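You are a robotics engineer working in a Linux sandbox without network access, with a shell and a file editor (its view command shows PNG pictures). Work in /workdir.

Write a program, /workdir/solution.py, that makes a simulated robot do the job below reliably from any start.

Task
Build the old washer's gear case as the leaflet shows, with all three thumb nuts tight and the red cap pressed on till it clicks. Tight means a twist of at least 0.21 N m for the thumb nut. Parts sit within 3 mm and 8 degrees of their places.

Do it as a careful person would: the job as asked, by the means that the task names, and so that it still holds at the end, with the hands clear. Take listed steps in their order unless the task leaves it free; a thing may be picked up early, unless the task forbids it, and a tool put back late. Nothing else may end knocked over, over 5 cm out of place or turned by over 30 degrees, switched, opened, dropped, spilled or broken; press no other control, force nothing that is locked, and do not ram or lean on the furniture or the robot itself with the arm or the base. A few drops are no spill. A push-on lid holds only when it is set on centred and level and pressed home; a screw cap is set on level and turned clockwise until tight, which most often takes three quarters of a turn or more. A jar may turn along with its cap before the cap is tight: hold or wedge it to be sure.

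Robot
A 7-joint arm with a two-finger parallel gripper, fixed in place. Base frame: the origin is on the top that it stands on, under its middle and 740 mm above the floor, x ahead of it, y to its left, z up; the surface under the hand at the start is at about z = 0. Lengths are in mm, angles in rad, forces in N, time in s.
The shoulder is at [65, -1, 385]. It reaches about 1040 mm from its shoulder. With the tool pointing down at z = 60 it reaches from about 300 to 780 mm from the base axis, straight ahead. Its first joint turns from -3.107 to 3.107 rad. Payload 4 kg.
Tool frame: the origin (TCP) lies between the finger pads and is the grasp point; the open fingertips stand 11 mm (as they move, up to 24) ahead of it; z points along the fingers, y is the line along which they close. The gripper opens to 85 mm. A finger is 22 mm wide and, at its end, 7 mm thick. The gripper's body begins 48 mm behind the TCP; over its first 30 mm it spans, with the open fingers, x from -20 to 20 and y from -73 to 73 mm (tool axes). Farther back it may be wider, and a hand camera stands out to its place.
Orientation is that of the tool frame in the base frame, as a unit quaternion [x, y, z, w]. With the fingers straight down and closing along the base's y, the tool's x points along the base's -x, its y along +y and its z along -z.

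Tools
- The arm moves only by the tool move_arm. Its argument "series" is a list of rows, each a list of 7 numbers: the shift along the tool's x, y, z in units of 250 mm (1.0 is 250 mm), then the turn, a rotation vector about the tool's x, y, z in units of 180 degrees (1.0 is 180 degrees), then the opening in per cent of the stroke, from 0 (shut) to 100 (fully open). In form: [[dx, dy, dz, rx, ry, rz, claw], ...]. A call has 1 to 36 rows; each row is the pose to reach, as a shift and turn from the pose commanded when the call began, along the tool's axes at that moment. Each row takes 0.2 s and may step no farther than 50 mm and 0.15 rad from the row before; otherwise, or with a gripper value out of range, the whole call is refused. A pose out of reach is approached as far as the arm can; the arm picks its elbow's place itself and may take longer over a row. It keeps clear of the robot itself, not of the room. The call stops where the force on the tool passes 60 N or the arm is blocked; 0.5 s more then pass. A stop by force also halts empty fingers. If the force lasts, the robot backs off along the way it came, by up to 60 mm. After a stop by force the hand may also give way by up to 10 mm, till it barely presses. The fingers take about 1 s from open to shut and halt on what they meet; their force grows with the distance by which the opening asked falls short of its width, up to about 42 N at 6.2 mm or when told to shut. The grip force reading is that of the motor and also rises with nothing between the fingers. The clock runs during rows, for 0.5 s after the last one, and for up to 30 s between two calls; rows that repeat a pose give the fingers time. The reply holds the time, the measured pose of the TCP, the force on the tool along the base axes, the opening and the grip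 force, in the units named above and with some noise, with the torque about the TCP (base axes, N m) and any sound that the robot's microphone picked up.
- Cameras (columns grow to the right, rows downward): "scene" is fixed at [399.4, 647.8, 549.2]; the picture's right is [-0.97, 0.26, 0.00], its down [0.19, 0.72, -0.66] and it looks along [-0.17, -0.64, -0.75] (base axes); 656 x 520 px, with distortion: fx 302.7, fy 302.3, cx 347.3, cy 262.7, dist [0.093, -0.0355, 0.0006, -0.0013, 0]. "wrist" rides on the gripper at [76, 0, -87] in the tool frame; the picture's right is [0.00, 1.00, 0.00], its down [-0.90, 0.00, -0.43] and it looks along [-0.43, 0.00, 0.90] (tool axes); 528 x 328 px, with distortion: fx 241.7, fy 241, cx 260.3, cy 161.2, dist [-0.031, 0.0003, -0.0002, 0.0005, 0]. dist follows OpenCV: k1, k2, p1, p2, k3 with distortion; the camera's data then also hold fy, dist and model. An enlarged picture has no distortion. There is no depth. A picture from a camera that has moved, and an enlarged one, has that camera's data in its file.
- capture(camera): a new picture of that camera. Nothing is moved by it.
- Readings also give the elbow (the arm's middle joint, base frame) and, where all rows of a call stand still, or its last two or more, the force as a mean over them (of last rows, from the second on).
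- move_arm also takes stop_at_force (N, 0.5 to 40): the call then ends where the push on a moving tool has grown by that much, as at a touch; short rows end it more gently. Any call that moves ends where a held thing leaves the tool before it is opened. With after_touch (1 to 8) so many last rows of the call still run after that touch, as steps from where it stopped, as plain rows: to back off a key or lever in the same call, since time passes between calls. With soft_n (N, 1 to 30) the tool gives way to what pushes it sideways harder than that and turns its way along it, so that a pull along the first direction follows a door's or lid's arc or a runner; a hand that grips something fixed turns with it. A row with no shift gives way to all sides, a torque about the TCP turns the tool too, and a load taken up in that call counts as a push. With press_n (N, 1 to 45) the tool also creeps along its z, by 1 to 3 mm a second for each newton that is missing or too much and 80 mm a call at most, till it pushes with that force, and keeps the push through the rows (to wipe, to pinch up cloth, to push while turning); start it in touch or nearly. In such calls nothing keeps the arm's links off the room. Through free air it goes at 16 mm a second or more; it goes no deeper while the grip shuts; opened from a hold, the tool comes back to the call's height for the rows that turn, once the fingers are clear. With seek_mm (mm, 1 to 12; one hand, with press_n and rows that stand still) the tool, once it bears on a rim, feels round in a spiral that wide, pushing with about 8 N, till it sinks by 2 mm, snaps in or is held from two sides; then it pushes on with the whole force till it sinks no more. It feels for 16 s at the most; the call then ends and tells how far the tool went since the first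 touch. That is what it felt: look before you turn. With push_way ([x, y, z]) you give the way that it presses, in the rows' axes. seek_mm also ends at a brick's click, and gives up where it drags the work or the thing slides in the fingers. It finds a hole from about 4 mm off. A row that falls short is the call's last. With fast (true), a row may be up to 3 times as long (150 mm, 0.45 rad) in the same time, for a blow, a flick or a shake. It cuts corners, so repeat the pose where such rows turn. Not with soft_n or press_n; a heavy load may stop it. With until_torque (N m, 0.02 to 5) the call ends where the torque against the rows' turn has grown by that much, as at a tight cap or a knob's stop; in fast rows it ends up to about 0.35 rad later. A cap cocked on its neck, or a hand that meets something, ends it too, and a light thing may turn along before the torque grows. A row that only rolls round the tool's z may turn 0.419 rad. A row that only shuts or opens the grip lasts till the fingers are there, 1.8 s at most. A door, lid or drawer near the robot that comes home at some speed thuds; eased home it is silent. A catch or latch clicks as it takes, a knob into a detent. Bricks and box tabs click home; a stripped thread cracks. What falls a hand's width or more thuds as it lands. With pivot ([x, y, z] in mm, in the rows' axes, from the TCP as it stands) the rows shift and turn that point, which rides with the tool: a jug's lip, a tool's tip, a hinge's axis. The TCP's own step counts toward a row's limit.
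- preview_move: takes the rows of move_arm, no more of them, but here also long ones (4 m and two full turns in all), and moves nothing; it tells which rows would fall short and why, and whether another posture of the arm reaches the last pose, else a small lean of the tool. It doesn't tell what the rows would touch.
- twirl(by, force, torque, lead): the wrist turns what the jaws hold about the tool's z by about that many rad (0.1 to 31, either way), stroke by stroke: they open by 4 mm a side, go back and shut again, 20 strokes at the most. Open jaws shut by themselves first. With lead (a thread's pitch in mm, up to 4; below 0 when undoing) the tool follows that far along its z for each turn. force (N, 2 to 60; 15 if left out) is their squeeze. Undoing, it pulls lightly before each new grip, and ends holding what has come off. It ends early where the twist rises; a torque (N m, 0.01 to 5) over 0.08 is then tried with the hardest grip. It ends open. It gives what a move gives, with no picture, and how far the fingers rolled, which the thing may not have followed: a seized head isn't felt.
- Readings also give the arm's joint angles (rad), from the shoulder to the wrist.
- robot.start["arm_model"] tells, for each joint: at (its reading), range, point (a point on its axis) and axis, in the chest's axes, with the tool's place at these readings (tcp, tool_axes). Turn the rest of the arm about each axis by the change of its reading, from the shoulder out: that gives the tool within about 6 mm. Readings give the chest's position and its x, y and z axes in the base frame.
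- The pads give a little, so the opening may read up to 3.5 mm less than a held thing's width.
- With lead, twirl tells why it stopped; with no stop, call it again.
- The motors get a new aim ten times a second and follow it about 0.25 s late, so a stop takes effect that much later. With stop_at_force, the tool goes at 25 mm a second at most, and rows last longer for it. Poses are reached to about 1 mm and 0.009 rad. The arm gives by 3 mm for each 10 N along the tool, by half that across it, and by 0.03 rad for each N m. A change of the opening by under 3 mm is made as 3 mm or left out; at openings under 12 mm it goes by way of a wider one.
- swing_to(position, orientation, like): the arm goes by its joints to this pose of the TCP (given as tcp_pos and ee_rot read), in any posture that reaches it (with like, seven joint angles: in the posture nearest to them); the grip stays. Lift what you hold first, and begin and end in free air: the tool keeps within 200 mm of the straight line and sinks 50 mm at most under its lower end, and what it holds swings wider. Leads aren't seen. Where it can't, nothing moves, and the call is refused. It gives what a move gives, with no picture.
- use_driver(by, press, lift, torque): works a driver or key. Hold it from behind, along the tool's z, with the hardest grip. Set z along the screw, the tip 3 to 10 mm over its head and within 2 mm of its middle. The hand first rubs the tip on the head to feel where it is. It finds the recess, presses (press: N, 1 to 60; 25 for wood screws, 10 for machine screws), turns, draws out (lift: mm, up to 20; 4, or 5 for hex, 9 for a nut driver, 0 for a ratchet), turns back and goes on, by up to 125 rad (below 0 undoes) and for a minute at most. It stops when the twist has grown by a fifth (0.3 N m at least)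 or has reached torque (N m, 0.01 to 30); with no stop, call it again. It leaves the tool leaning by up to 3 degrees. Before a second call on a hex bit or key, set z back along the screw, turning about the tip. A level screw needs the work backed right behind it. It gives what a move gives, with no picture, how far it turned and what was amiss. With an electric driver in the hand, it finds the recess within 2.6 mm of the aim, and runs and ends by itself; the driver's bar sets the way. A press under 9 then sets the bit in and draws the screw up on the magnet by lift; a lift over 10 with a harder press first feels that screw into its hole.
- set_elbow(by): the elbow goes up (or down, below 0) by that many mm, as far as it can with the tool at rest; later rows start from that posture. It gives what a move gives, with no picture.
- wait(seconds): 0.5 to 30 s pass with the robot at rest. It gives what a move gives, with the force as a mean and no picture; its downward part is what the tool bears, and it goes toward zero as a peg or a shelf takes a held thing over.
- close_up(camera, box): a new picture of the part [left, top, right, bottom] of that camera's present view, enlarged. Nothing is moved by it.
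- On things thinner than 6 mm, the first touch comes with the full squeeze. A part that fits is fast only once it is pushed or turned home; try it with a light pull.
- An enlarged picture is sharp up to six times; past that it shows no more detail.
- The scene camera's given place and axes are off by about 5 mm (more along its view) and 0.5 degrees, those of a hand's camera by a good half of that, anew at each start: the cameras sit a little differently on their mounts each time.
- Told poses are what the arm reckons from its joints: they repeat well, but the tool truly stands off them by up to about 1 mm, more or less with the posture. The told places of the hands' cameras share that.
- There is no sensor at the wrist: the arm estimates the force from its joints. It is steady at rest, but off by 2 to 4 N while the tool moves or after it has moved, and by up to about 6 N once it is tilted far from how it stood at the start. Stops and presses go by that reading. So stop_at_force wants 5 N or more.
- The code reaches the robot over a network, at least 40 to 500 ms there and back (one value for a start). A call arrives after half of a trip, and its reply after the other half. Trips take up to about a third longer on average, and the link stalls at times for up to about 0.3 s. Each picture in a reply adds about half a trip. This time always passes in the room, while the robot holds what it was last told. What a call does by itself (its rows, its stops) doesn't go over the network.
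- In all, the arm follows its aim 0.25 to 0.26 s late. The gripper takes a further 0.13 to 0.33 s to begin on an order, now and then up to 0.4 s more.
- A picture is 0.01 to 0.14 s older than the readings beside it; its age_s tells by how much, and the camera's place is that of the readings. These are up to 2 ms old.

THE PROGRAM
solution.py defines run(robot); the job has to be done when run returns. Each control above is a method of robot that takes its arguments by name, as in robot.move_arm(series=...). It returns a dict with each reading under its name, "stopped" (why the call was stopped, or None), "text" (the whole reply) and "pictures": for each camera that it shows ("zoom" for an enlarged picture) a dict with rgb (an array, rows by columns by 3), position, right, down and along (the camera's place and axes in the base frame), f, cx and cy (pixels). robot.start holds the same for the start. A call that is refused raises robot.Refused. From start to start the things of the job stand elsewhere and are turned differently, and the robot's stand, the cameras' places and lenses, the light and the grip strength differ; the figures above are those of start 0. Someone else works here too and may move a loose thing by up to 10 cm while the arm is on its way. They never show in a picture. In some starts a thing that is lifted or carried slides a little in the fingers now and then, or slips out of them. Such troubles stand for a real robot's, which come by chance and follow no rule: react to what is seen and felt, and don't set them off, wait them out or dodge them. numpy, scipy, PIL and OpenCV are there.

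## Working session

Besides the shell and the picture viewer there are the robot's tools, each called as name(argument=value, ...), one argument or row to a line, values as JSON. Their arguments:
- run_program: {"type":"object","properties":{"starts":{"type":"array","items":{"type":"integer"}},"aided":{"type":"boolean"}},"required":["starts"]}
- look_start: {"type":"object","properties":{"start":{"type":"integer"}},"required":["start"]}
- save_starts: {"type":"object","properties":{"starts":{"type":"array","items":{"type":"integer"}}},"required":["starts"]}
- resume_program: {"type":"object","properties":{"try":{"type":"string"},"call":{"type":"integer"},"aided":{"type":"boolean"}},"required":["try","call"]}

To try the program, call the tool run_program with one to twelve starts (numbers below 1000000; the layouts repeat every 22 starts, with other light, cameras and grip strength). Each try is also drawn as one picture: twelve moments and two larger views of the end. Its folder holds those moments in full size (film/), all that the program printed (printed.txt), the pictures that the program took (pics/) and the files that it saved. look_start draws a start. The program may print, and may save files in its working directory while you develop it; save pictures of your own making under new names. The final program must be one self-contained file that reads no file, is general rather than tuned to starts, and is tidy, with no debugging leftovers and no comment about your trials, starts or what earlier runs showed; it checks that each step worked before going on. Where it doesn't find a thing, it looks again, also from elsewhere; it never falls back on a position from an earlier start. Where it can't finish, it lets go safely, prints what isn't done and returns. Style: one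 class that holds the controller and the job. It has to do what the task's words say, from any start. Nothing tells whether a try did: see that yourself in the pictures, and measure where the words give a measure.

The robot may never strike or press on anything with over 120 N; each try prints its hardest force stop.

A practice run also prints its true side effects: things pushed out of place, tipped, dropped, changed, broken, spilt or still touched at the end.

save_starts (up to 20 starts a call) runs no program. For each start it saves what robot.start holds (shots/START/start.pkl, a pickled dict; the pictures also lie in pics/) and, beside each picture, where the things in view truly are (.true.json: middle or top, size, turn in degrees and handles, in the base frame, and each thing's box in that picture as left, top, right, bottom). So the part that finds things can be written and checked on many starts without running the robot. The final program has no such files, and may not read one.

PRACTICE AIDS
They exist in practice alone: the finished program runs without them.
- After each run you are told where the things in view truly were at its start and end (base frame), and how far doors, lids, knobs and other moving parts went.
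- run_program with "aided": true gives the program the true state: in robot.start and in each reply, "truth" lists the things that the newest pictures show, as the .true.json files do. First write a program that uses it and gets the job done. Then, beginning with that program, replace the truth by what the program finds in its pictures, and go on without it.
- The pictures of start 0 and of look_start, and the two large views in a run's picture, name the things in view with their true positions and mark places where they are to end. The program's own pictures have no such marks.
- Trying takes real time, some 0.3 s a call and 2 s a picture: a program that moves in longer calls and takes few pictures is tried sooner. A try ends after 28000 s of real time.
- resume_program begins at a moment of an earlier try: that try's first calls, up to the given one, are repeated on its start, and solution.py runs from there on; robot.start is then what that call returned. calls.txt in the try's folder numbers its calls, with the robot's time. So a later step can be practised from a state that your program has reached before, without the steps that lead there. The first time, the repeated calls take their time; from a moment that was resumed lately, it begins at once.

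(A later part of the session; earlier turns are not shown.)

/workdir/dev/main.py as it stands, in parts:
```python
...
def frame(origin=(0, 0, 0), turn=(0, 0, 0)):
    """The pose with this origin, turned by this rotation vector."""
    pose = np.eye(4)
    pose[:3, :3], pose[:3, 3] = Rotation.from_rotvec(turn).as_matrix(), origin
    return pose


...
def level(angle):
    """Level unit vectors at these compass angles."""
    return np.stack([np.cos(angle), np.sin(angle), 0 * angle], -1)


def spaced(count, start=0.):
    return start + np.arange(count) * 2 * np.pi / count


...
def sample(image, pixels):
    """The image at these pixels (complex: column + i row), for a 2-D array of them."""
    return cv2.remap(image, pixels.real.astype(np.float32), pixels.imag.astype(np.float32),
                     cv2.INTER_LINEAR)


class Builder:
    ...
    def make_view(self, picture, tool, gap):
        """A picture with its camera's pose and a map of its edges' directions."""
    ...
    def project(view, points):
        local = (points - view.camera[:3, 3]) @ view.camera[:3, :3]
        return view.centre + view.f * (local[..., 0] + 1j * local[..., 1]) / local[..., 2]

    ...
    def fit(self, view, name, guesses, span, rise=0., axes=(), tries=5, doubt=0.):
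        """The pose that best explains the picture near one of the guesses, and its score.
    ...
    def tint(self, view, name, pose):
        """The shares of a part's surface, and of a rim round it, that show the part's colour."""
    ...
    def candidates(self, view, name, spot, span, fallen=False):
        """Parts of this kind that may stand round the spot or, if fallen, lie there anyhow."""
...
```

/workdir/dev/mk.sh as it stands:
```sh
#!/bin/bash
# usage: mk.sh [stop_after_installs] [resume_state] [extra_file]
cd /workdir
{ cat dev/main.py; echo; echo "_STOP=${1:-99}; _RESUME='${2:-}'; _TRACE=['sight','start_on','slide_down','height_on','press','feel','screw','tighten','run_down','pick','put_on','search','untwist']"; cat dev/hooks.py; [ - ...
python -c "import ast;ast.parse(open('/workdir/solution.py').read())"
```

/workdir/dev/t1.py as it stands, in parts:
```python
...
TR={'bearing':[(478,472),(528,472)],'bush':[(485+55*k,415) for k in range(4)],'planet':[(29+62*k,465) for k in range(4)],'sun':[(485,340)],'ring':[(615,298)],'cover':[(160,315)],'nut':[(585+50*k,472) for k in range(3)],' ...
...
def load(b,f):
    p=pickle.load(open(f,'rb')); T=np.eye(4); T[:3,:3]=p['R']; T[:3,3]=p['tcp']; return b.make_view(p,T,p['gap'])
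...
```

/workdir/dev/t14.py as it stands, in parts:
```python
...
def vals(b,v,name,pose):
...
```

```bash
cd /workdir && cat > dev/t16.py <<'E'
import sys,json; sys.path.insert(0,'/workdir/dev')
from t6 import *
from t1 import TR
R={n:[] for n in TR}
for d in sorted(glob.glob('/workdir/shots/[24][24]??')):
    s=pickle.load(open(d+'/start.pkl','rb')); s.setdefault('text',''); b=Builder(SimpleNamespace(start=s)); p=dict(s['pictures']['wrist']); b.floor=8.
    K=np.array([[p['f'],0,p['cx']],[0,p['f'],p['cy']],[0,0,1]]); p['rgb']=cv2.undistort(p['rgb'],K,np.array(p['dist']))
    v=b.make_view(p,b.tool,b.gap); g=b.project(v,np.array([350,345,22.])+47*level(spaced(40))); ok=(abs(g.real-264)<260)&(abs(g.imag-164)<160)
    if ok.sum()>25: b.cast[:2]=np.median(sample(v.hues,g[ok][None])[0,:,:2],0)
    for n in TR:
        for q in TR[n]:
            c=np.r_[q,8.]; u=b.project(v,c)
            if abs(u.real-264)>200 or not 30<u.imag<215 or np.linalg.norm(c-v.camera[:3,3])>470: continue
            f=b.candidates(v,n,c,12); f=max(f,key=lambda t:t.likeness,default=None)
            R[n].append((round(float(f.likeness),2) if f else 0,d[-4:],*(np.round(b.tint(v,n,f.pose),2).tolist() if f else ())))
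for n in R: print(n,len(R[n]),np.median([r[0] for r in R[n]]),sorted(R[n])[:5])
E
python dev/t16.py
```

```text
bearing 11 0.44 [(0, '2202'), (0, '2209'), (0, '2222'), (0.35, '2215', 0.57, 0.0), (0.43, '2215', 0.78, 0.0)]
bush 17 0.37 [(0.24, '2209', 0.72, 0.0), (0.3, '2202', 0.79, 0.0), (0.32, '2222', 0.78, 0.0), (0.34, '2208', 0.71, 0.0), (0.34, '2208', 0.74, 0.0)]
planet 42 0.45 [(0.33, '2217', 0.9, 0.0), (0.34, '2209', 1.0, 0.08), (0.35, '4402', 1.0, 0.0), (0.35, '4410', 1.0, 0.15), (0.36, '2210', 0.98, 0.38)]
sun 13 0.46 [(0.27, '4412', 0.47, 0.07), (0.3, '4403', 0.78, 0.57), (0.33, '2202', 0.79, 0.53), (0.35, '2203', 0.45, 0.0), (0.36, '4423', 0.49, 0.0)]
ring 4 0.365 [(0.35, '2203', 0.69, 0.04), (0.36, '4423', 0.84, 0.15), (0.37, '4418', 1.0, 0.04), (0.53, '4408', 0.97, 0.0)]
cover 12 0.4 [(0.36, '2200', 1.0, 0.23), (0.38, '2217', 1.0, 0.23), (0.38, '4410', 1.0, 0.42), (0.38, '4424', 0.98, 0.35), (0.39, '4409', 1.0, 0.38)]
nut 1 0.47 [(0.47, '2208', 0.73, 0.0)]
seal 4 0.73 [(0.68, '2200', 0.96, 0.0), (0.69, '4416', 0.92, 0.0), (0.77, '4410', 0.96, 0.0), (0.78, '4424', 0.96, 0.0)]
pulley 4 0.765 [(0.66, '2200', 1.0, 0.23), (0.76, '4410', 1.0, 0.08), (0.77, '4416', 1.0, 0.0), (0.77, '4424', 1.0, 0.04)]
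cap 15 0.61 [(0.4, '4403', 0.82, 0.0), (0.55, '4408', 0.86, 0.0), (0.55, '4422', 0.85, 0.0), (0.58, '4412', 0.94, 0.0), (0.6, '2204', 0.9, 0.0)]
base 18 0.47 [(0.32, '2217', 1.0, 0.35), (0.37, '4412', 1.0, 0.46), (0.38, '2208', 1.0, 0.54), (0.42, '2207', 1.0, 0.5), (0.43, '2215', 1.0, 0.25)]
```

```bash
cd /workdir && cat > /tmp/d.py <<'E'
import sys; sys.path.insert(0,'/workdir/dev')
from t14 import *
ims=[]
for d in ('2202','2209','2222','2215'):
    s=pickle.load(open(f'/workdir/shots/{d}/start.pkl','rb')); s.setdefault('text',''); b=Builder(SimpleNamespace(start=s)); p=dict(s['pictures']['wrist']); b.floor=8.
    v=b.make_view(p,b.tool,b.gap); pose,sc=b.fit(v,'bearing',[frame((478,472,15))],8); print(d,sc,vals(b,v,'bearing',pose).tolist().__repr__()[:0],vals(b,v,'bearing',pose).ravel())
    u=b.project(v,pose[:3,3]); x,y=int(u.real),int(u.imag); ims.append(cv2.resize(p['rgb'][y-50:y+50,x-50:x+50,::-1],None,fx=3,fy=3,interpolation=cv2.INTER_CUBIC))
cv2.imwrite('/tmp/a.png',np.hstack(ims))
E
python /tmp/d.py; for r in 020_start2 020_start8 017_start10 017_start12; do grep -m1 take_stock runs/$r/log.txt | cut -c1-100; done
```

```text
2202 0.6737660866602507  [-0.07 -0.04 -0.01 -0.08 -0.01 -0.   -0.1   0.12  0.18]
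2209 0.5514128324006552  [-0.08 -0.04 -0.01 -0.08 -0.02 -0.01 -0.38 -0.12 -0.09]
2222 0.5249093671663053  [-0.07 -0.01 -0.   -0.03 -0.01  0.   -0.01  0.16  0.21]
2215 0.5054263343404933  [ 0.01  0.05  0.06 -0.12 -0.08 -0.06  0.01  0.17  0.32]
  -> take_stock bearing 476,471,8 0.68; bearing 527,471,8 0.67; bush 651,414,8 0.68; bush 486,414,8 
  -> take_stock cover 160,315,8 0.50; planet 91,464,8 0.66; planet 29,464,8 0.64; planet 153,464,8 0
  -> take_stock cover 160,315,8 0.49; planet 91,464,8 0.61; planet 153,465,8 0.58; planet 29,464,8 0
  -> take_stock bearing 527,471,8 0.67; bearing 476,471,8 0.67; bush 485,414,8 0.47; cap 491,264,8 0
```

View /tmp/a.png

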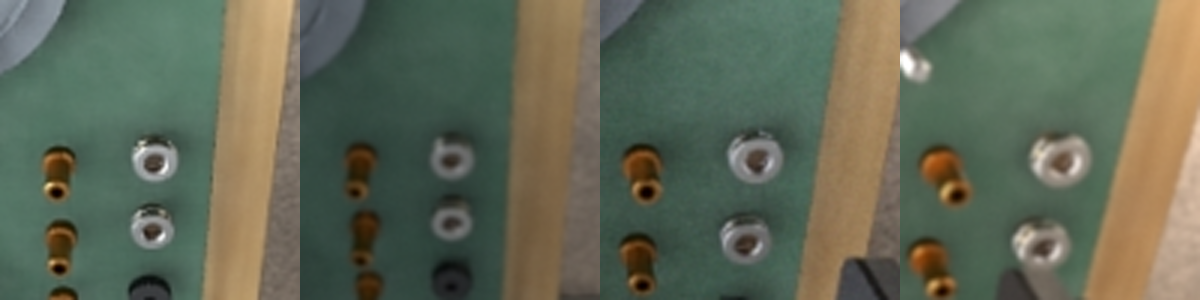

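```bash
cd /workdir && cp dev/main.py dev/main_v5.py && dev/mk.sh
```

```text
(no output)
```

run_program(
  starts=[4400,2222,2209,4422,4424,2217,4406,4412,2216,4418],
)

```text
start 4400: the program ran to its end; ended at 1250 s after 894 calls; force stops 1, the hardest at 66 N; side effects: none; picture: runs/023_start4400/film.png
truly, at the start (base frame, mm): thrust bearing middle [478.0, 472.0, 20.0], turned -180.0 degrees; thrust bearing middle [528.0, 472.0, 20.0], turned -180.0 degrees; flanged bush middle [485.0, 415.0, 26.0], turned -180.0 degrees; planet gear middle [215.0, 465.0, 21.0], turned -180.0 degrees; flanged bush middle [540.0, 415.0, 26.0], turned -180.0 degrees; planet gear middle [153.0, 465.0, 21.0], turned -180.0 degrees; flanged bush middle [595.0, 415.0, 26.0], turned -180.0 degrees; planet gear middle [91.0, 465.0, 21.0], turned -180.0 degrees; flanged bush middle [650.0, 415.0, 26.0], turned -180.0 degrees; planet gear middle [29.0, 465.0, 21.0], turned -180.0 degrees; sun gear shaft middle [485.0, 340.0, 51.0], turned -180.0 degrees; ring gear middle [615.0, 298.0, 27.0], turned -180.0 degrees; gear case cover middle [160.0, 303.0, 19.0], turned 180.0 degrees; shaft seal middle [25.0, 270.0, 20.0], turned -180.0 degrees; belt pulley middle [28.0, 345.0, 16.0], turned -180.0 degrees; thumb nut middle [585.0, 472.0, 16.0], turned -180.0 degrees
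truly, at the end (base frame, mm): ring gear middle [352.0, 347.0, 41.0], turned -135.0 degrees; gear case cover middle [352.0, 335.0, 70.0], turned 180.0 degrees; belt pulley middle [351.0, 347.0, 99.0], turned 180.0 degrees; thumb nut middle [413.0, 382.0, 73.0], turned 175.0 degrees; thumb nut middle [290.0, 383.0, 73.0], turned -145.0 degrees; thumb nut middle [351.0, 276.0, 73.0], turned 176.0 degrees; shaft cap middle [352.0, 347.0, 116.0], turned 180.0 degrees; gear case base middle [352.0, 347.0, 45.0], turned 179.0 degrees; green work board middle [351.0, 361.0, 9.0], turned 180.0 degrees; leaflet middle [413.0, 81.0, 133.0], turned 175.0 degrees
bearing: stopped in row 1: the held thing left the tool; the commanded pose is now the measured one
bush: stopped in row 5: the held thing left the tool; the commanded pose is now the measured one
planet: stopped in row 1: the held thing left the tool; the commanded pose is now the measured one
planet: stopped in row 2: the force on the tool passed its limit at 66 N (the readings are from after the stop); the commanded pose is now the measured one
seal: stopped in row 1: the held thing left the tool; the commanded pose is now the measured one
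The gear case is built: the thumb nuts are tight and the cap has clicked.

start 2222: the program ran to its end; ended at 1192 s after 804 calls; force stops 0; side effects: none; picture: runs/023_start2222/film.png
truly, at the start (base frame, mm): thrust bearing middle [478.0, 472.0, 20.0], turned -180.0 degrees; thrust bearing middle [528.0, 472.0, 20.0], turned -180.0 degrees; flanged bush middle [485.0, 415.0, 26.0], turned -180.0 degrees; planet gear middle [215.0, 465.0, 21.0], turned -180.0 degrees; flanged bush middle [540.0, 415.0, 26.0], turned -180.0 degrees; planet gear middle [153.0, 465.0, 21.0], turned -180.0 degrees; flanged bush middle [595.0, 415.0, 26.0], turned -180.0 degrees; planet gear middle [91.0, 465.0, 21.0], turned -180.0 degrees; flanged bush middle [650.0, 415.0, 26.0], turned -180.0 degrees; planet gear middle [29.0, 465.0, 21.0], turned -180.0 degrees; sun gear shaft middle [485.0, 340.0, 51.0], turned -180.0 degrees; ring gear middle [615.0, 298.0, 27.0], turned -180.0 degrees; gear case cover middle [160.0, 303.0, 19.0], turned 180.0 degrees; shaft seal middle [25.0, 270.0, 20.0], turned -180.0 degrees; belt pulley middle [28.0, 345.0, 16.0], turned -180.0 degrees; thumb nut middle [585.0, 472.0, 16.0], turned -180.0 degrees
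truly, at the end (base frame, mm): ring gear middle [350.0, 346.0, 41.0], turned -135.0 degrees; gear case cover middle [351.0, 334.0, 70.0], turned 180.0 degrees; belt pulley middle [351.0, 346.0, 99.0], turned -180.0 degrees; thumb nut middle [412.0, 382.0, 73.0], turned 176.0 degrees; thumb nut middle [289.0, 382.0, 73.0], turned -154.0 degrees; thumb nut middle [350.0, 276.0, 73.0], turned 176.0 degrees; shaft cap middle [351.0, 346.0, 116.0], turned 180.0 degrees; gear case base middle [351.0, 347.0, 45.0], turned 180.0 degrees; green work board middle [350.0, 361.0, 9.0], turned 180.0 degrees; leaflet middle [413.0, 81.0, 133.0], turned 175.0 degrees
seal: stopped in row 1: the held thing left the tool; the commanded pose is now the measured one
The gear case is built: the thumb nuts are tight and the cap has clicked.

start 2209: the program ran to its end; ended at 1275 s after 801 calls; force stops 0; side effects: none; picture: runs/023_start2209/film.png
truly, at the start (base frame, mm): thrust bearing middle [478.0, 472.0, 20.0], turned -180.0 degrees; thrust bearing middle [528.0, 472.0, 20.0], turned -180.0 degrees; flanged bush middle [485.0, 415.0, 26.0], turned -180.0 degrees; planet gear middle [215.0, 465.0, 21.0], turned -180.0 degrees; flanged bush middle [540.0, 415.0, 26.0], turned -180.0 degrees; planet gear middle [153.0, 465.0, 21.0], turned -180.0 degrees; flanged bush middle [595.0, 415.0, 26.0], turned -180.0 degrees; planet gear middle [91.0, 465.0, 21.0], turned -180.0 degrees; flanged bush middle [650.0, 415.0, 26.0], turned -180.0 degrees; planet gear middle [29.0, 465.0, 21.0], turned -180.0 degrees; sun gear shaft middle [485.0, 340.0, 51.0], turned -180.0 degrees; ring gear middle [615.0, 298.0, 27.0], turned -180.0 degrees; gear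 case cover middle [160.0, 303.0, 19.0], turned 180.0 degrees; shaft seal middle [25.0, 270.0, 20.0], turned -180.0 degrees; belt pulley middle [28.0, 345.0, 16.0], turned -180.0 degrees; thumb nut middle [585.0, 472.0, 16.0], turned -180.0 degrees
truly, at the end (base frame, mm): ring gear middle [351.0, 346.0, 41.0], turned -135.0 degrees; gear case cover middle [352.0, 335.0, 70.0], turned 180.0 degrees; belt pulley middle [352.0, 347.0, 99.0], turned 179.0 degrees; thumb nut middle [413.0, 382.0, 73.0], turned 91.0 degrees; thumb nut middle [290.0, 383.0, 73.0], turned -155.0 degrees; thumb nut middle [351.0, 276.0, 73.0], turned 174.0 degrees; shaft cap middle [352.0, 347.0, 116.0], turned -180.0 degrees; gear case base middle [351.0, 347.0, 45.0], turned 180.0 degrees; green work board middle [350.0, 361.0, 9.0], turned 180.0 degrees; leaflet middle [354.0, 75.0, 133.0], turned 176.0 degrees
bearing: stopped in row 1: the held thing left the tool; the commanded pose is now the measured one
bush: the fingers closed on nothing
planet: stopped in row 1: the held thing left the tool; the commanded pose is now the measured one
The gear case is built: the thumb nuts are tight and the cap has clicked.

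start 4422: the program ran to its end; ended at 4 s after 2 calls; force stops 0; side effects: none; picture: runs/023_start4422/film.png
truly, at the start (base frame, mm): thrust bearing middle [478.0, 472.0, 20.0], turned -180.0 degrees; thrust bearing middle [528.0, 472.0, 20.0], turned -180.0 degrees; flanged bush middle [485.0, 415.0, 26.0], turned -180.0 degrees; planet gear middle [215.0, 465.0, 21.0], turned -180.0 degrees; flanged bush middle [540.0, 415.0, 26.0], turned -180.0 degrees; planet gear middle [153.0, 465.0, 21.0], turned -180.0 degrees; flanged bush middle [595.0, 415.0, 26.0], turned -180.0 degrees; planet gear middle [91.0, 465.0, 21.0], turned -180.0 degrees; flanged bush middle [650.0, 415.0, 26.0], turned -180.0 degrees; planet gear middle [29.0, 465.0, 21.0], turned -180.0 degrees; sun gear shaft middle [485.0, 340.0, 51.0], turned -180.0 degrees; ring gear middle [615.0, 298.0, 27.0], turned -180.0 degrees; gear case cover middle [160.0, 303.0, 19.0], turned 180.0 degrees; shaft seal middle [25.0, 270.0, 20.0], turned -180.0 degrees; belt pulley middle [28.0, 345.0, 16.0], turned -180.0 degrees; thumb nut middle [585.0, 472.0, 16.0], turned -180.0 degrees
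truly, at the end (base frame, mm): thrust bearing middle [478.0, 472.0, 20.0], turned -180.0 degrees; thrust bearing middle [528.0, 472.0, 20.0], turned -180.0 degrees; flanged bush middle [485.0, 415.0, 26.0], turned -180.0 degrees; planet gear middle [215.0, 465.0, 21.0], turned -180.0 degrees; flanged bush middle [540.0, 415.0, 26.0], turned -180.0 degrees; planet gear middle [153.0, 465.0, 21.0], turned -180.0 degrees; flanged bush middle [595.0, 415.0, 26.0], turned -180.0 degrees; planet gear middle [91.0, 465.0, 21.0], turned -180.0 degrees; flanged bush middle [650.0, 415.0, 26.0], turned -180.0 degrees; planet gear middle [29.0, 465.0, 21.0], turned -180.0 degrees; sun gear shaft middle [485.0, 340.0, 51.0], turned -180.0 degrees; ring gear middle [615.0, 298.0, 27.0], turned -180.0 degrees; gear case cover middle [160.0, 303.0, 19.0], turned 180.0 degrees; shaft seal middle [25.0, 270.0, 20.0], turned -180.0 degrees; belt pulley middle [28.0, 345.0, 16.0], turned -180.0 degrees; thumb nut middle [585.0, 472.0, 16.0], turned -180.0 degrees
Not finished: stopped in row 10: the arm was blocked; the commanded pose is now the measured one. Still to be fitted: 2 bearing, 4 bush, 4 planet, 1 sun, 1 ring, 1 cover, 3 nut, 1 seal, 1 pulley, 1 cap.

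start 4424: the program ran to its end; ended at 1261 s after 872 calls; force stops 0; side effects: none; picture: runs/023_start4424/film.png
truly, at the start (base frame, mm): thrust bearing middle [478.0, 472.0, 20.0], turned -180.0 degrees; thrust bearing middle [528.0, 472.0, 20.0], turned -180.0 degrees; flanged bush middle [485.0, 415.0, 26.0], turned -180.0 degrees; planet gear middle [215.0, 465.0, 21.0], turned -180.0 degrees; flanged bush middle [540.0, 415.0, 26.0], turned -180.0 degrees; planet gear middle [153.0, 465.0, 21.0], turned -180.0 degrees; flanged bush middle [595.0, 415.0, 26.0], turned -180.0 degrees; planet gear middle [91.0, 465.0, 21.0], turned -180.0 degrees; flanged bush middle [650.0, 415.0, 26.0], turned -180.0 degrees; planet gear middle [29.0, 465.0, 21.0], turned -180.0 degrees; sun gear shaft middle [485.0, 340.0, 51.0], turned -180.0 degrees; ring gear middle [615.0, 298.0, 27.0], turned -180.0 degrees; gear case cover middle [160.0, 303.0, 19.0], turned 180.0 degrees; shaft seal middle [25.0, 270.0, 20.0], turned -180.0 degrees; belt pulley middle [28.0, 345.0, 16.0], turned -180.0 degrees; thumb nut middle [585.0, 472.0, 16.0], turned -180.0 degrees
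truly, at the end (base frame, mm): ring gear middle [350.0, 346.0, 41.0], turned -135.0 degrees; gear case cover middle [351.0, 334.0, 70.0], turned 180.0 degrees; belt pulley middle [351.0, 347.0, 99.0], turned -150.0 degrees; thumb nut middle [412.0, 382.0, 73.0], turned 87.0 degrees; thumb nut middle [290.0, 382.0, 73.0], turned -102.0 degrees; thumb nut middle [350.0, 276.0, 73.0], turned 173.0 degrees; shaft cap middle [351.0, 346.0, 116.0], turned 179.0 degrees; gear case base middle [351.0, 347.0, 45.0], turned 180.0 degrees; green work board middle [350.0, 361.0, 9.0], turned 180.0 degrees; leaflet middle [380.0, 74.0, 133.0], turned -178.0 degrees
bearing: stopped in row 1: the held thing left the tool; the commanded pose is now the measured one
bearing: stopped in row 1: the held thing left the tool; the commanded pose is now the measured one
pulley: stopped in row 4: the held thing left the tool; the commanded pose is now the measured one
pulley: it was not seen in the hand
pulley: it is no longer where it was
The gear case is built: the thumb nuts are tight and the cap has clicked.

start 2217: the program ran to its end; ended at 1230 s after 796 calls; force stops 0; side effects: none; picture: runs/023_start2217/film.png
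truly, at the start (base frame, mm): thrust bearing middle [478.0, 472.0, 20.0], turned -180.0 degrees; thrust bearing middle [528.0, 472.0, 20.0], turned -180.0 degrees; flanged bush middle [485.0, 415.0, 26.0], turned -180.0 degrees; planet gear middle [215.0, 465.0, 21.0], turned -180.0 degrees; flanged bush middle [540.0, 415.0, 26.0], turned -180.0 degrees; planet gear middle [153.0, 465.0, 21.0], turned -180.0 degrees; flanged bush middle [595.0, 415.0, 26.0], turned -180.0 degrees; planet gear middle [91.0, 465.0, 21.0], turned -180.0 degrees; flanged bush middle [650.0, 415.0, 26.0], turned -180.0 degrees; planet gear middle [29.0, 465.0, 21.0], turned -180.0 degrees; sun gear shaft middle [485.0, 340.0, 51.0], turned -180.0 degrees; ring gear middle [615.0, 298.0, 27.0], turned -180.0 degrees; gear case cover middle [160.0, 303.0, 19.0], turned 180.0 degrees; belt pulley middle [28.0, 345.0, 16.0], turned -180.0 degrees; thumb nut middle [585.0, 472.0, 16.0], turned -180.0 degrees; thumb nut middle [635.0, 472.0, 16.0], turned -180.0 degrees
truly, at the end (base frame, mm): ring gear middle [351.0, 347.0, 41.0], turned -136.0 degrees; gear case cover middle [350.0, 334.0, 70.0], turned 180.0 degrees; belt pulley middle [351.0, 346.0, 99.0], turned -180.0 degrees; thumb nut middle [412.0, 381.0, 73.0], turned 109.0 degrees; thumb nut middle [289.0, 382.0, 73.0], turned -161.0 degrees; thumb nut middle [351.0, 275.0, 73.0], turned 174.0 degrees; shaft cap middle [350.0, 346.0, 116.0], turned 180.0 degrees; gear case base middle [351.0, 346.0, 45.0], turned 180.0 degrees; green work board middle [350.0, 360.0, 9.0], turned 180.0 degrees; leaflet middle [372.0, 67.0, 133.0], turned -177.0 degrees
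bearing: stopped in row 1: the held thing left the tool; the commanded pose is now the measured one
planet: stopped in row 1: the held thing left the tool; the commanded pose is now the measured one
The gear case is built: the thumb nuts are tight and the cap has clicked.

start 4406: the program ran to its end; ended at 1218 s after 847 calls; force stops 0; side effects: none; picture: runs/023_start4406/film.png
truly, at the start (base frame, mm): thrust bearing middle [478.0, 472.0, 20.0], turned -180.0 degrees; thrust bearing middle [528.0, 472.0, 20.0], turned -180.0 degrees; flanged bush middle [485.0, 415.0, 26.0], turned -180.0 degrees; planet gear middle [215.0, 465.0, 21.0], turned -180.0 degrees; flanged bush middle [540.0, 415.0, 26.0], turned -180.0 degrees; planet gear middle [153.0, 465.0, 21.0], turned -180.0 degrees; flanged bush middle [595.0, 415.0, 26.0], turned -180.0 degrees; planet gear middle [91.0, 465.0, 21.0], turned -180.0 degrees; flanged bush middle [650.0, 415.0, 26.0], turned -180.0 degrees; planet gear middle [29.0, 465.0, 21.0], turned -180.0 degrees; sun gear shaft middle [485.0, 340.0, 51.0], turned -180.0 degrees; ring gear middle [615.0, 298.0, 27.0], turned -180.0 degrees; gear case cover middle [160.0, 303.0, 19.0], turned 180.0 degrees; shaft seal middle [25.0, 270.0, 20.0], turned -180.0 degrees; belt pulley middle [28.0, 345.0, 16.0], turned -180.0 degrees; thumb nut middle [585.0, 472.0, 16.0], turned -180.0 degrees
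truly, at the end (base frame, mm): ring gear middle [351.0, 346.0, 41.0], turned -135.0 degrees; gear case cover middle [351.0, 333.0, 70.0], turned 180.0 degrees; belt pulley middle [351.0, 346.0, 99.0], turned 180.0 degrees; thumb nut middle [413.0, 381.0, 73.0], turned 93.0 degrees; thumb nut middle [290.0, 382.0, 73.0], turned -161.0 degrees; thumb nut middle [350.0, 275.0, 73.0], turned 176.0 degrees; shaft cap middle [351.0, 346.0, 116.0], turned -179.0 degrees; gear case base middle [351.0, 346.0, 45.0], turned 180.0 degrees; green work board middle [350.0, 360.0, 9.0], turned 180.0 degrees; leaflet middle [432.0, 62.0, 133.0], turned -173.0 degrees
bearing: stopped in row 1: the held thing left the tool; the commanded pose is now the measured one
planet: stopped in row 1: the held thing left the tool; the commanded pose is now the measured one
planet: stopped in row 1: the held thing left the tool; the commanded pose is now the measured one
The gear case is built: the thumb nuts are tight and the cap has clicked.

start 4412: the program ran to its end; ended at 1182 s after 819 calls; force stops 0; side effects: none; picture: runs/023_start4412/film.png
truly, at the start (base frame, mm): thrust bearing middle [478.0, 472.0, 20.0], turned -180.0 degrees; thrust bearing middle [528.0, 472.0, 20.0], turned -180.0 degrees; flanged bush middle [485.0, 415.0, 26.0], turned -180.0 degrees; planet gear middle [215.0, 465.0, 21.0], turned -180.0 degrees; flanged bush middle [540.0, 415.0, 26.0], turned -180.0 degrees; planet gear middle [153.0, 465.0, 21.0], turned -180.0 degrees; flanged bush middle [595.0, 415.0, 26.0], turned -180.0 degrees; planet gear middle [91.0, 465.0, 21.0], turned -180.0 degrees; flanged bush middle [650.0, 415.0, 26.0], turned -180.0 degrees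; planet gear middle [29.0, 465.0, 21.0], turned -180.0 degrees; sun gear shaft middle [485.0, 340.0, 51.0], turned -180.0 degrees; ring gear middle [615.0, 298.0, 27.0], turned -180.0 degrees; gear case cover middle [160.0, 303.0, 19.0], turned 180.0 degrees; shaft seal middle [25.0, 270.0, 20.0], turned -180.0 degrees; belt pulley middle [28.0, 345.0, 16.0], turned -180.0 degrees; thumb nut middle [585.0, 472.0, 16.0], turned -180.0 degrees
truly, at the end (base frame, mm): ring gear middle [351.0, 346.0, 41.0], turned -136.0 degrees; gear case cover middle [350.0, 334.0, 70.0], turned 180.0 degrees; belt pulley middle [351.0, 347.0, 99.0], turned 179.0 degrees; thumb nut middle [413.0, 381.0, 73.0], turned 94.0 degrees; thumb nut middle [290.0, 382.0, 73.0], turned -154.0 degrees; thumb nut middle [351.0, 275.0, 73.0], turned -176.0 degrees; shaft cap middle [351.0, 346.0, 116.0], turned -180.0 degrees; gear case base middle [351.0, 346.0, 45.0], turned 180.0 degrees; green work board middle [350.0, 360.0, 9.0], turned 180.0 degrees; leaflet middle [429.0, 82.0, 133.0], turned -177.0 degrees
bearing: stopped in row 1: the held thing left the tool; the commanded pose is now the measured one
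planet: stopped in row 1: the held thing left the tool; the commanded pose is now the measured one
bearing: stopped in row 1: the held thing left the tool; the commanded pose is now the measured one
bearing: stopped in row 1: the held thing left the tool; the commanded pose is now the measured one
seal: stopped in row 1: the held thing left the tool; the commanded pose is now the measured one
The gear case is built: the thumb nuts are tight and the cap has clicked.

start 2216: the program ran to its end; ended at 1397 s after 837 calls; force stops 1, the hardest at 60 N; side effects: none; picture: runs/023_start2216/film.png
truly, at the start (base frame, mm): thrust bearing middle [478.0, 472.0, 20.0], turned -180.0 degrees; thrust bearing middle [528.0, 472.0, 20.0], turned -180.0 degrees; flanged bush middle [485.0, 415.0, 26.0], turned -180.0 degrees; planet gear middle [215.0, 465.0, 21.0], turned -180.0 degrees; flanged bush middle [540.0, 415.0, 26.0], turned -180.0 degrees; planet gear middle [153.0, 465.0, 21.0], turned -180.0 degrees; flanged bush middle [595.0, 415.0, 26.0], turned -180.0 degrees; planet gear middle [91.0, 465.0, 21.0], turned -180.0 degrees; flanged bush middle [650.0, 415.0, 26.0], turned -180.0 degrees; planet gear middle [29.0, 465.0, 21.0], turned -180.0 degrees; sun gear shaft middle [485.0, 340.0, 51.0], turned -180.0 degrees; ring gear middle [615.0, 298.0, 27.0], turned -180.0 degrees; gear case cover middle [160.0, 303.0, 19.0], turned 180.0 degrees; shaft seal middle [25.0, 270.0, 20.0], turned -180.0 degrees; belt pulley middle [28.0, 345.0, 16.0], turned -180.0 degrees; thumb nut middle [585.0, 472.0, 16.0], turned -180.0 degrees
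truly, at the end (base frame, mm): ring gear middle [351.0, 347.0, 41.0], turned -135.0 degrees; gear case cover middle [351.0, 334.0, 70.0], turned 180.0 degrees; belt pulley middle [351.0, 346.0, 99.0], turned 180.0 degrees; thumb nut middle [412.0, 381.0, 73.0], turned 171.0 degrees; thumb nut middle [289.0, 382.0, 73.0], turned -153.0 degrees; thumb nut middle [350.0, 275.0, 73.0], turned -176.0 degrees; shaft cap middle [351.0, 346.0, 116.0], turned 180.0 degrees; gear case base middle [351.0, 346.0, 45.0], turned 180.0 degrees; green work board middle [350.0, 360.0, 9.0], turned -180.0 degrees; leaflet middle [379.0, 63.0, 133.0], turned -175.0 degrees
bearing: stopped in row 1: the held thing left the tool; the commanded pose is now the measured one
planet: stopped in row 2: the force on the tool passed its limit at 60 N (the readings are from after the stop); the commanded pose is now the measured one
bearing: stopped in row 1: the held thing left the tool; the commanded pose is now the measured one
seal: stopped in row 1: the held thing left the tool; the commanded pose is now the measured one
The gear case is built: the thumb nuts are tight and the cap has clicked.

start 4418: the program ran to its end; ended at 1388 s after 844 calls; force stops 1, the hardest at 112 N; side effects: none; picture: runs/023_start4418/film.png
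truly, at the start (base frame, mm): thrust bearing middle [478.0, 472.0, 20.0], turned -180.0 degrees; thrust bearing middle [528.0, 472.0, 20.0], turned -180.0 degrees; flanged bush middle [485.0, 415.0, 26.0], turned -180.0 degrees; planet gear middle [215.0, 465.0, 21.0], turned -180.0 degrees; flanged bush middle [540.0, 415.0, 26.0], turned -180.0 degrees; planet gear middle [153.0, 465.0, 21.0], turned -180.0 degrees; flanged bush middle [595.0, 415.0, 26.0], turned -180.0 degrees; planet gear middle [91.0, 465.0, 21.0], turned -180.0 degrees; flanged bush middle [650.0, 415.0, 26.0], turned -180.0 degrees; planet gear middle [29.0, 465.0, 21.0], turned -180.0 degrees; sun gear shaft middle [485.0, 340.0, 51.0], turned -180.0 degrees; ring gear middle [615.0, 298.0, 27.0], turned -180.0 degrees; gear case cover middle [160.0, 303.0, 19.0], turned 180.0 degrees; shaft seal middle [25.0, 270.0, 20.0], turned -180.0 degrees; belt pulley middle [28.0, 345.0, 16.0], turned -180.0 degrees; thumb nut middle [585.0, 472.0, 16.0], turned -180.0 degrees
truly, at the end (base frame, mm): ring gear middle [351.0, 346.0, 41.0], turned -136.0 degrees; gear case cover middle [352.0, 334.0, 70.0], turned 180.0 degrees; belt pulley middle [352.0, 347.0, 99.0], turned 180.0 degrees; thumb nut middle [413.0, 381.0, 73.0], turned 116.0 degrees; thumb nut middle [290.0, 382.0, 73.0], turned 163.0 degrees; thumb nut middle [351.0, 275.0, 73.0], turned -165.0 degrees; shaft cap middle [352.0, 346.0, 116.0], turned 180.0 degrees; gear case base middle [351.0, 346.0, 45.0], turned 180.0 degrees; green work board middle [351.0, 361.0, 9.0], turned 180.0 degrees; leaflet middle [389.0, 64.0, 133.0], turned -173.0 degrees
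bearing: stopped in row 1: the held thing left the tool; the commanded pose is now the measured one
bush: stopped in row 5: the held thing left the tool; the commanded pose is now the measured one
planet: stopped in row 2: the force on the tool passed its limit at 112 N (the readings are from after the stop); the commanded pose is now the measured one
bearing: stopped in row 1: the held thing left the tool; the commanded pose is now the measured one
nut: stopped in row 5: the held thing left the tool; the commanded pose is now the measured one
pulley: stopped in row 7: the held thing left the tool; the commanded pose is now the measured one
pulley: it was not seen in the hand
pulley: it is no longer where it was
The gear case is built: the thumb nuts are tight and the cap has clicked.
```

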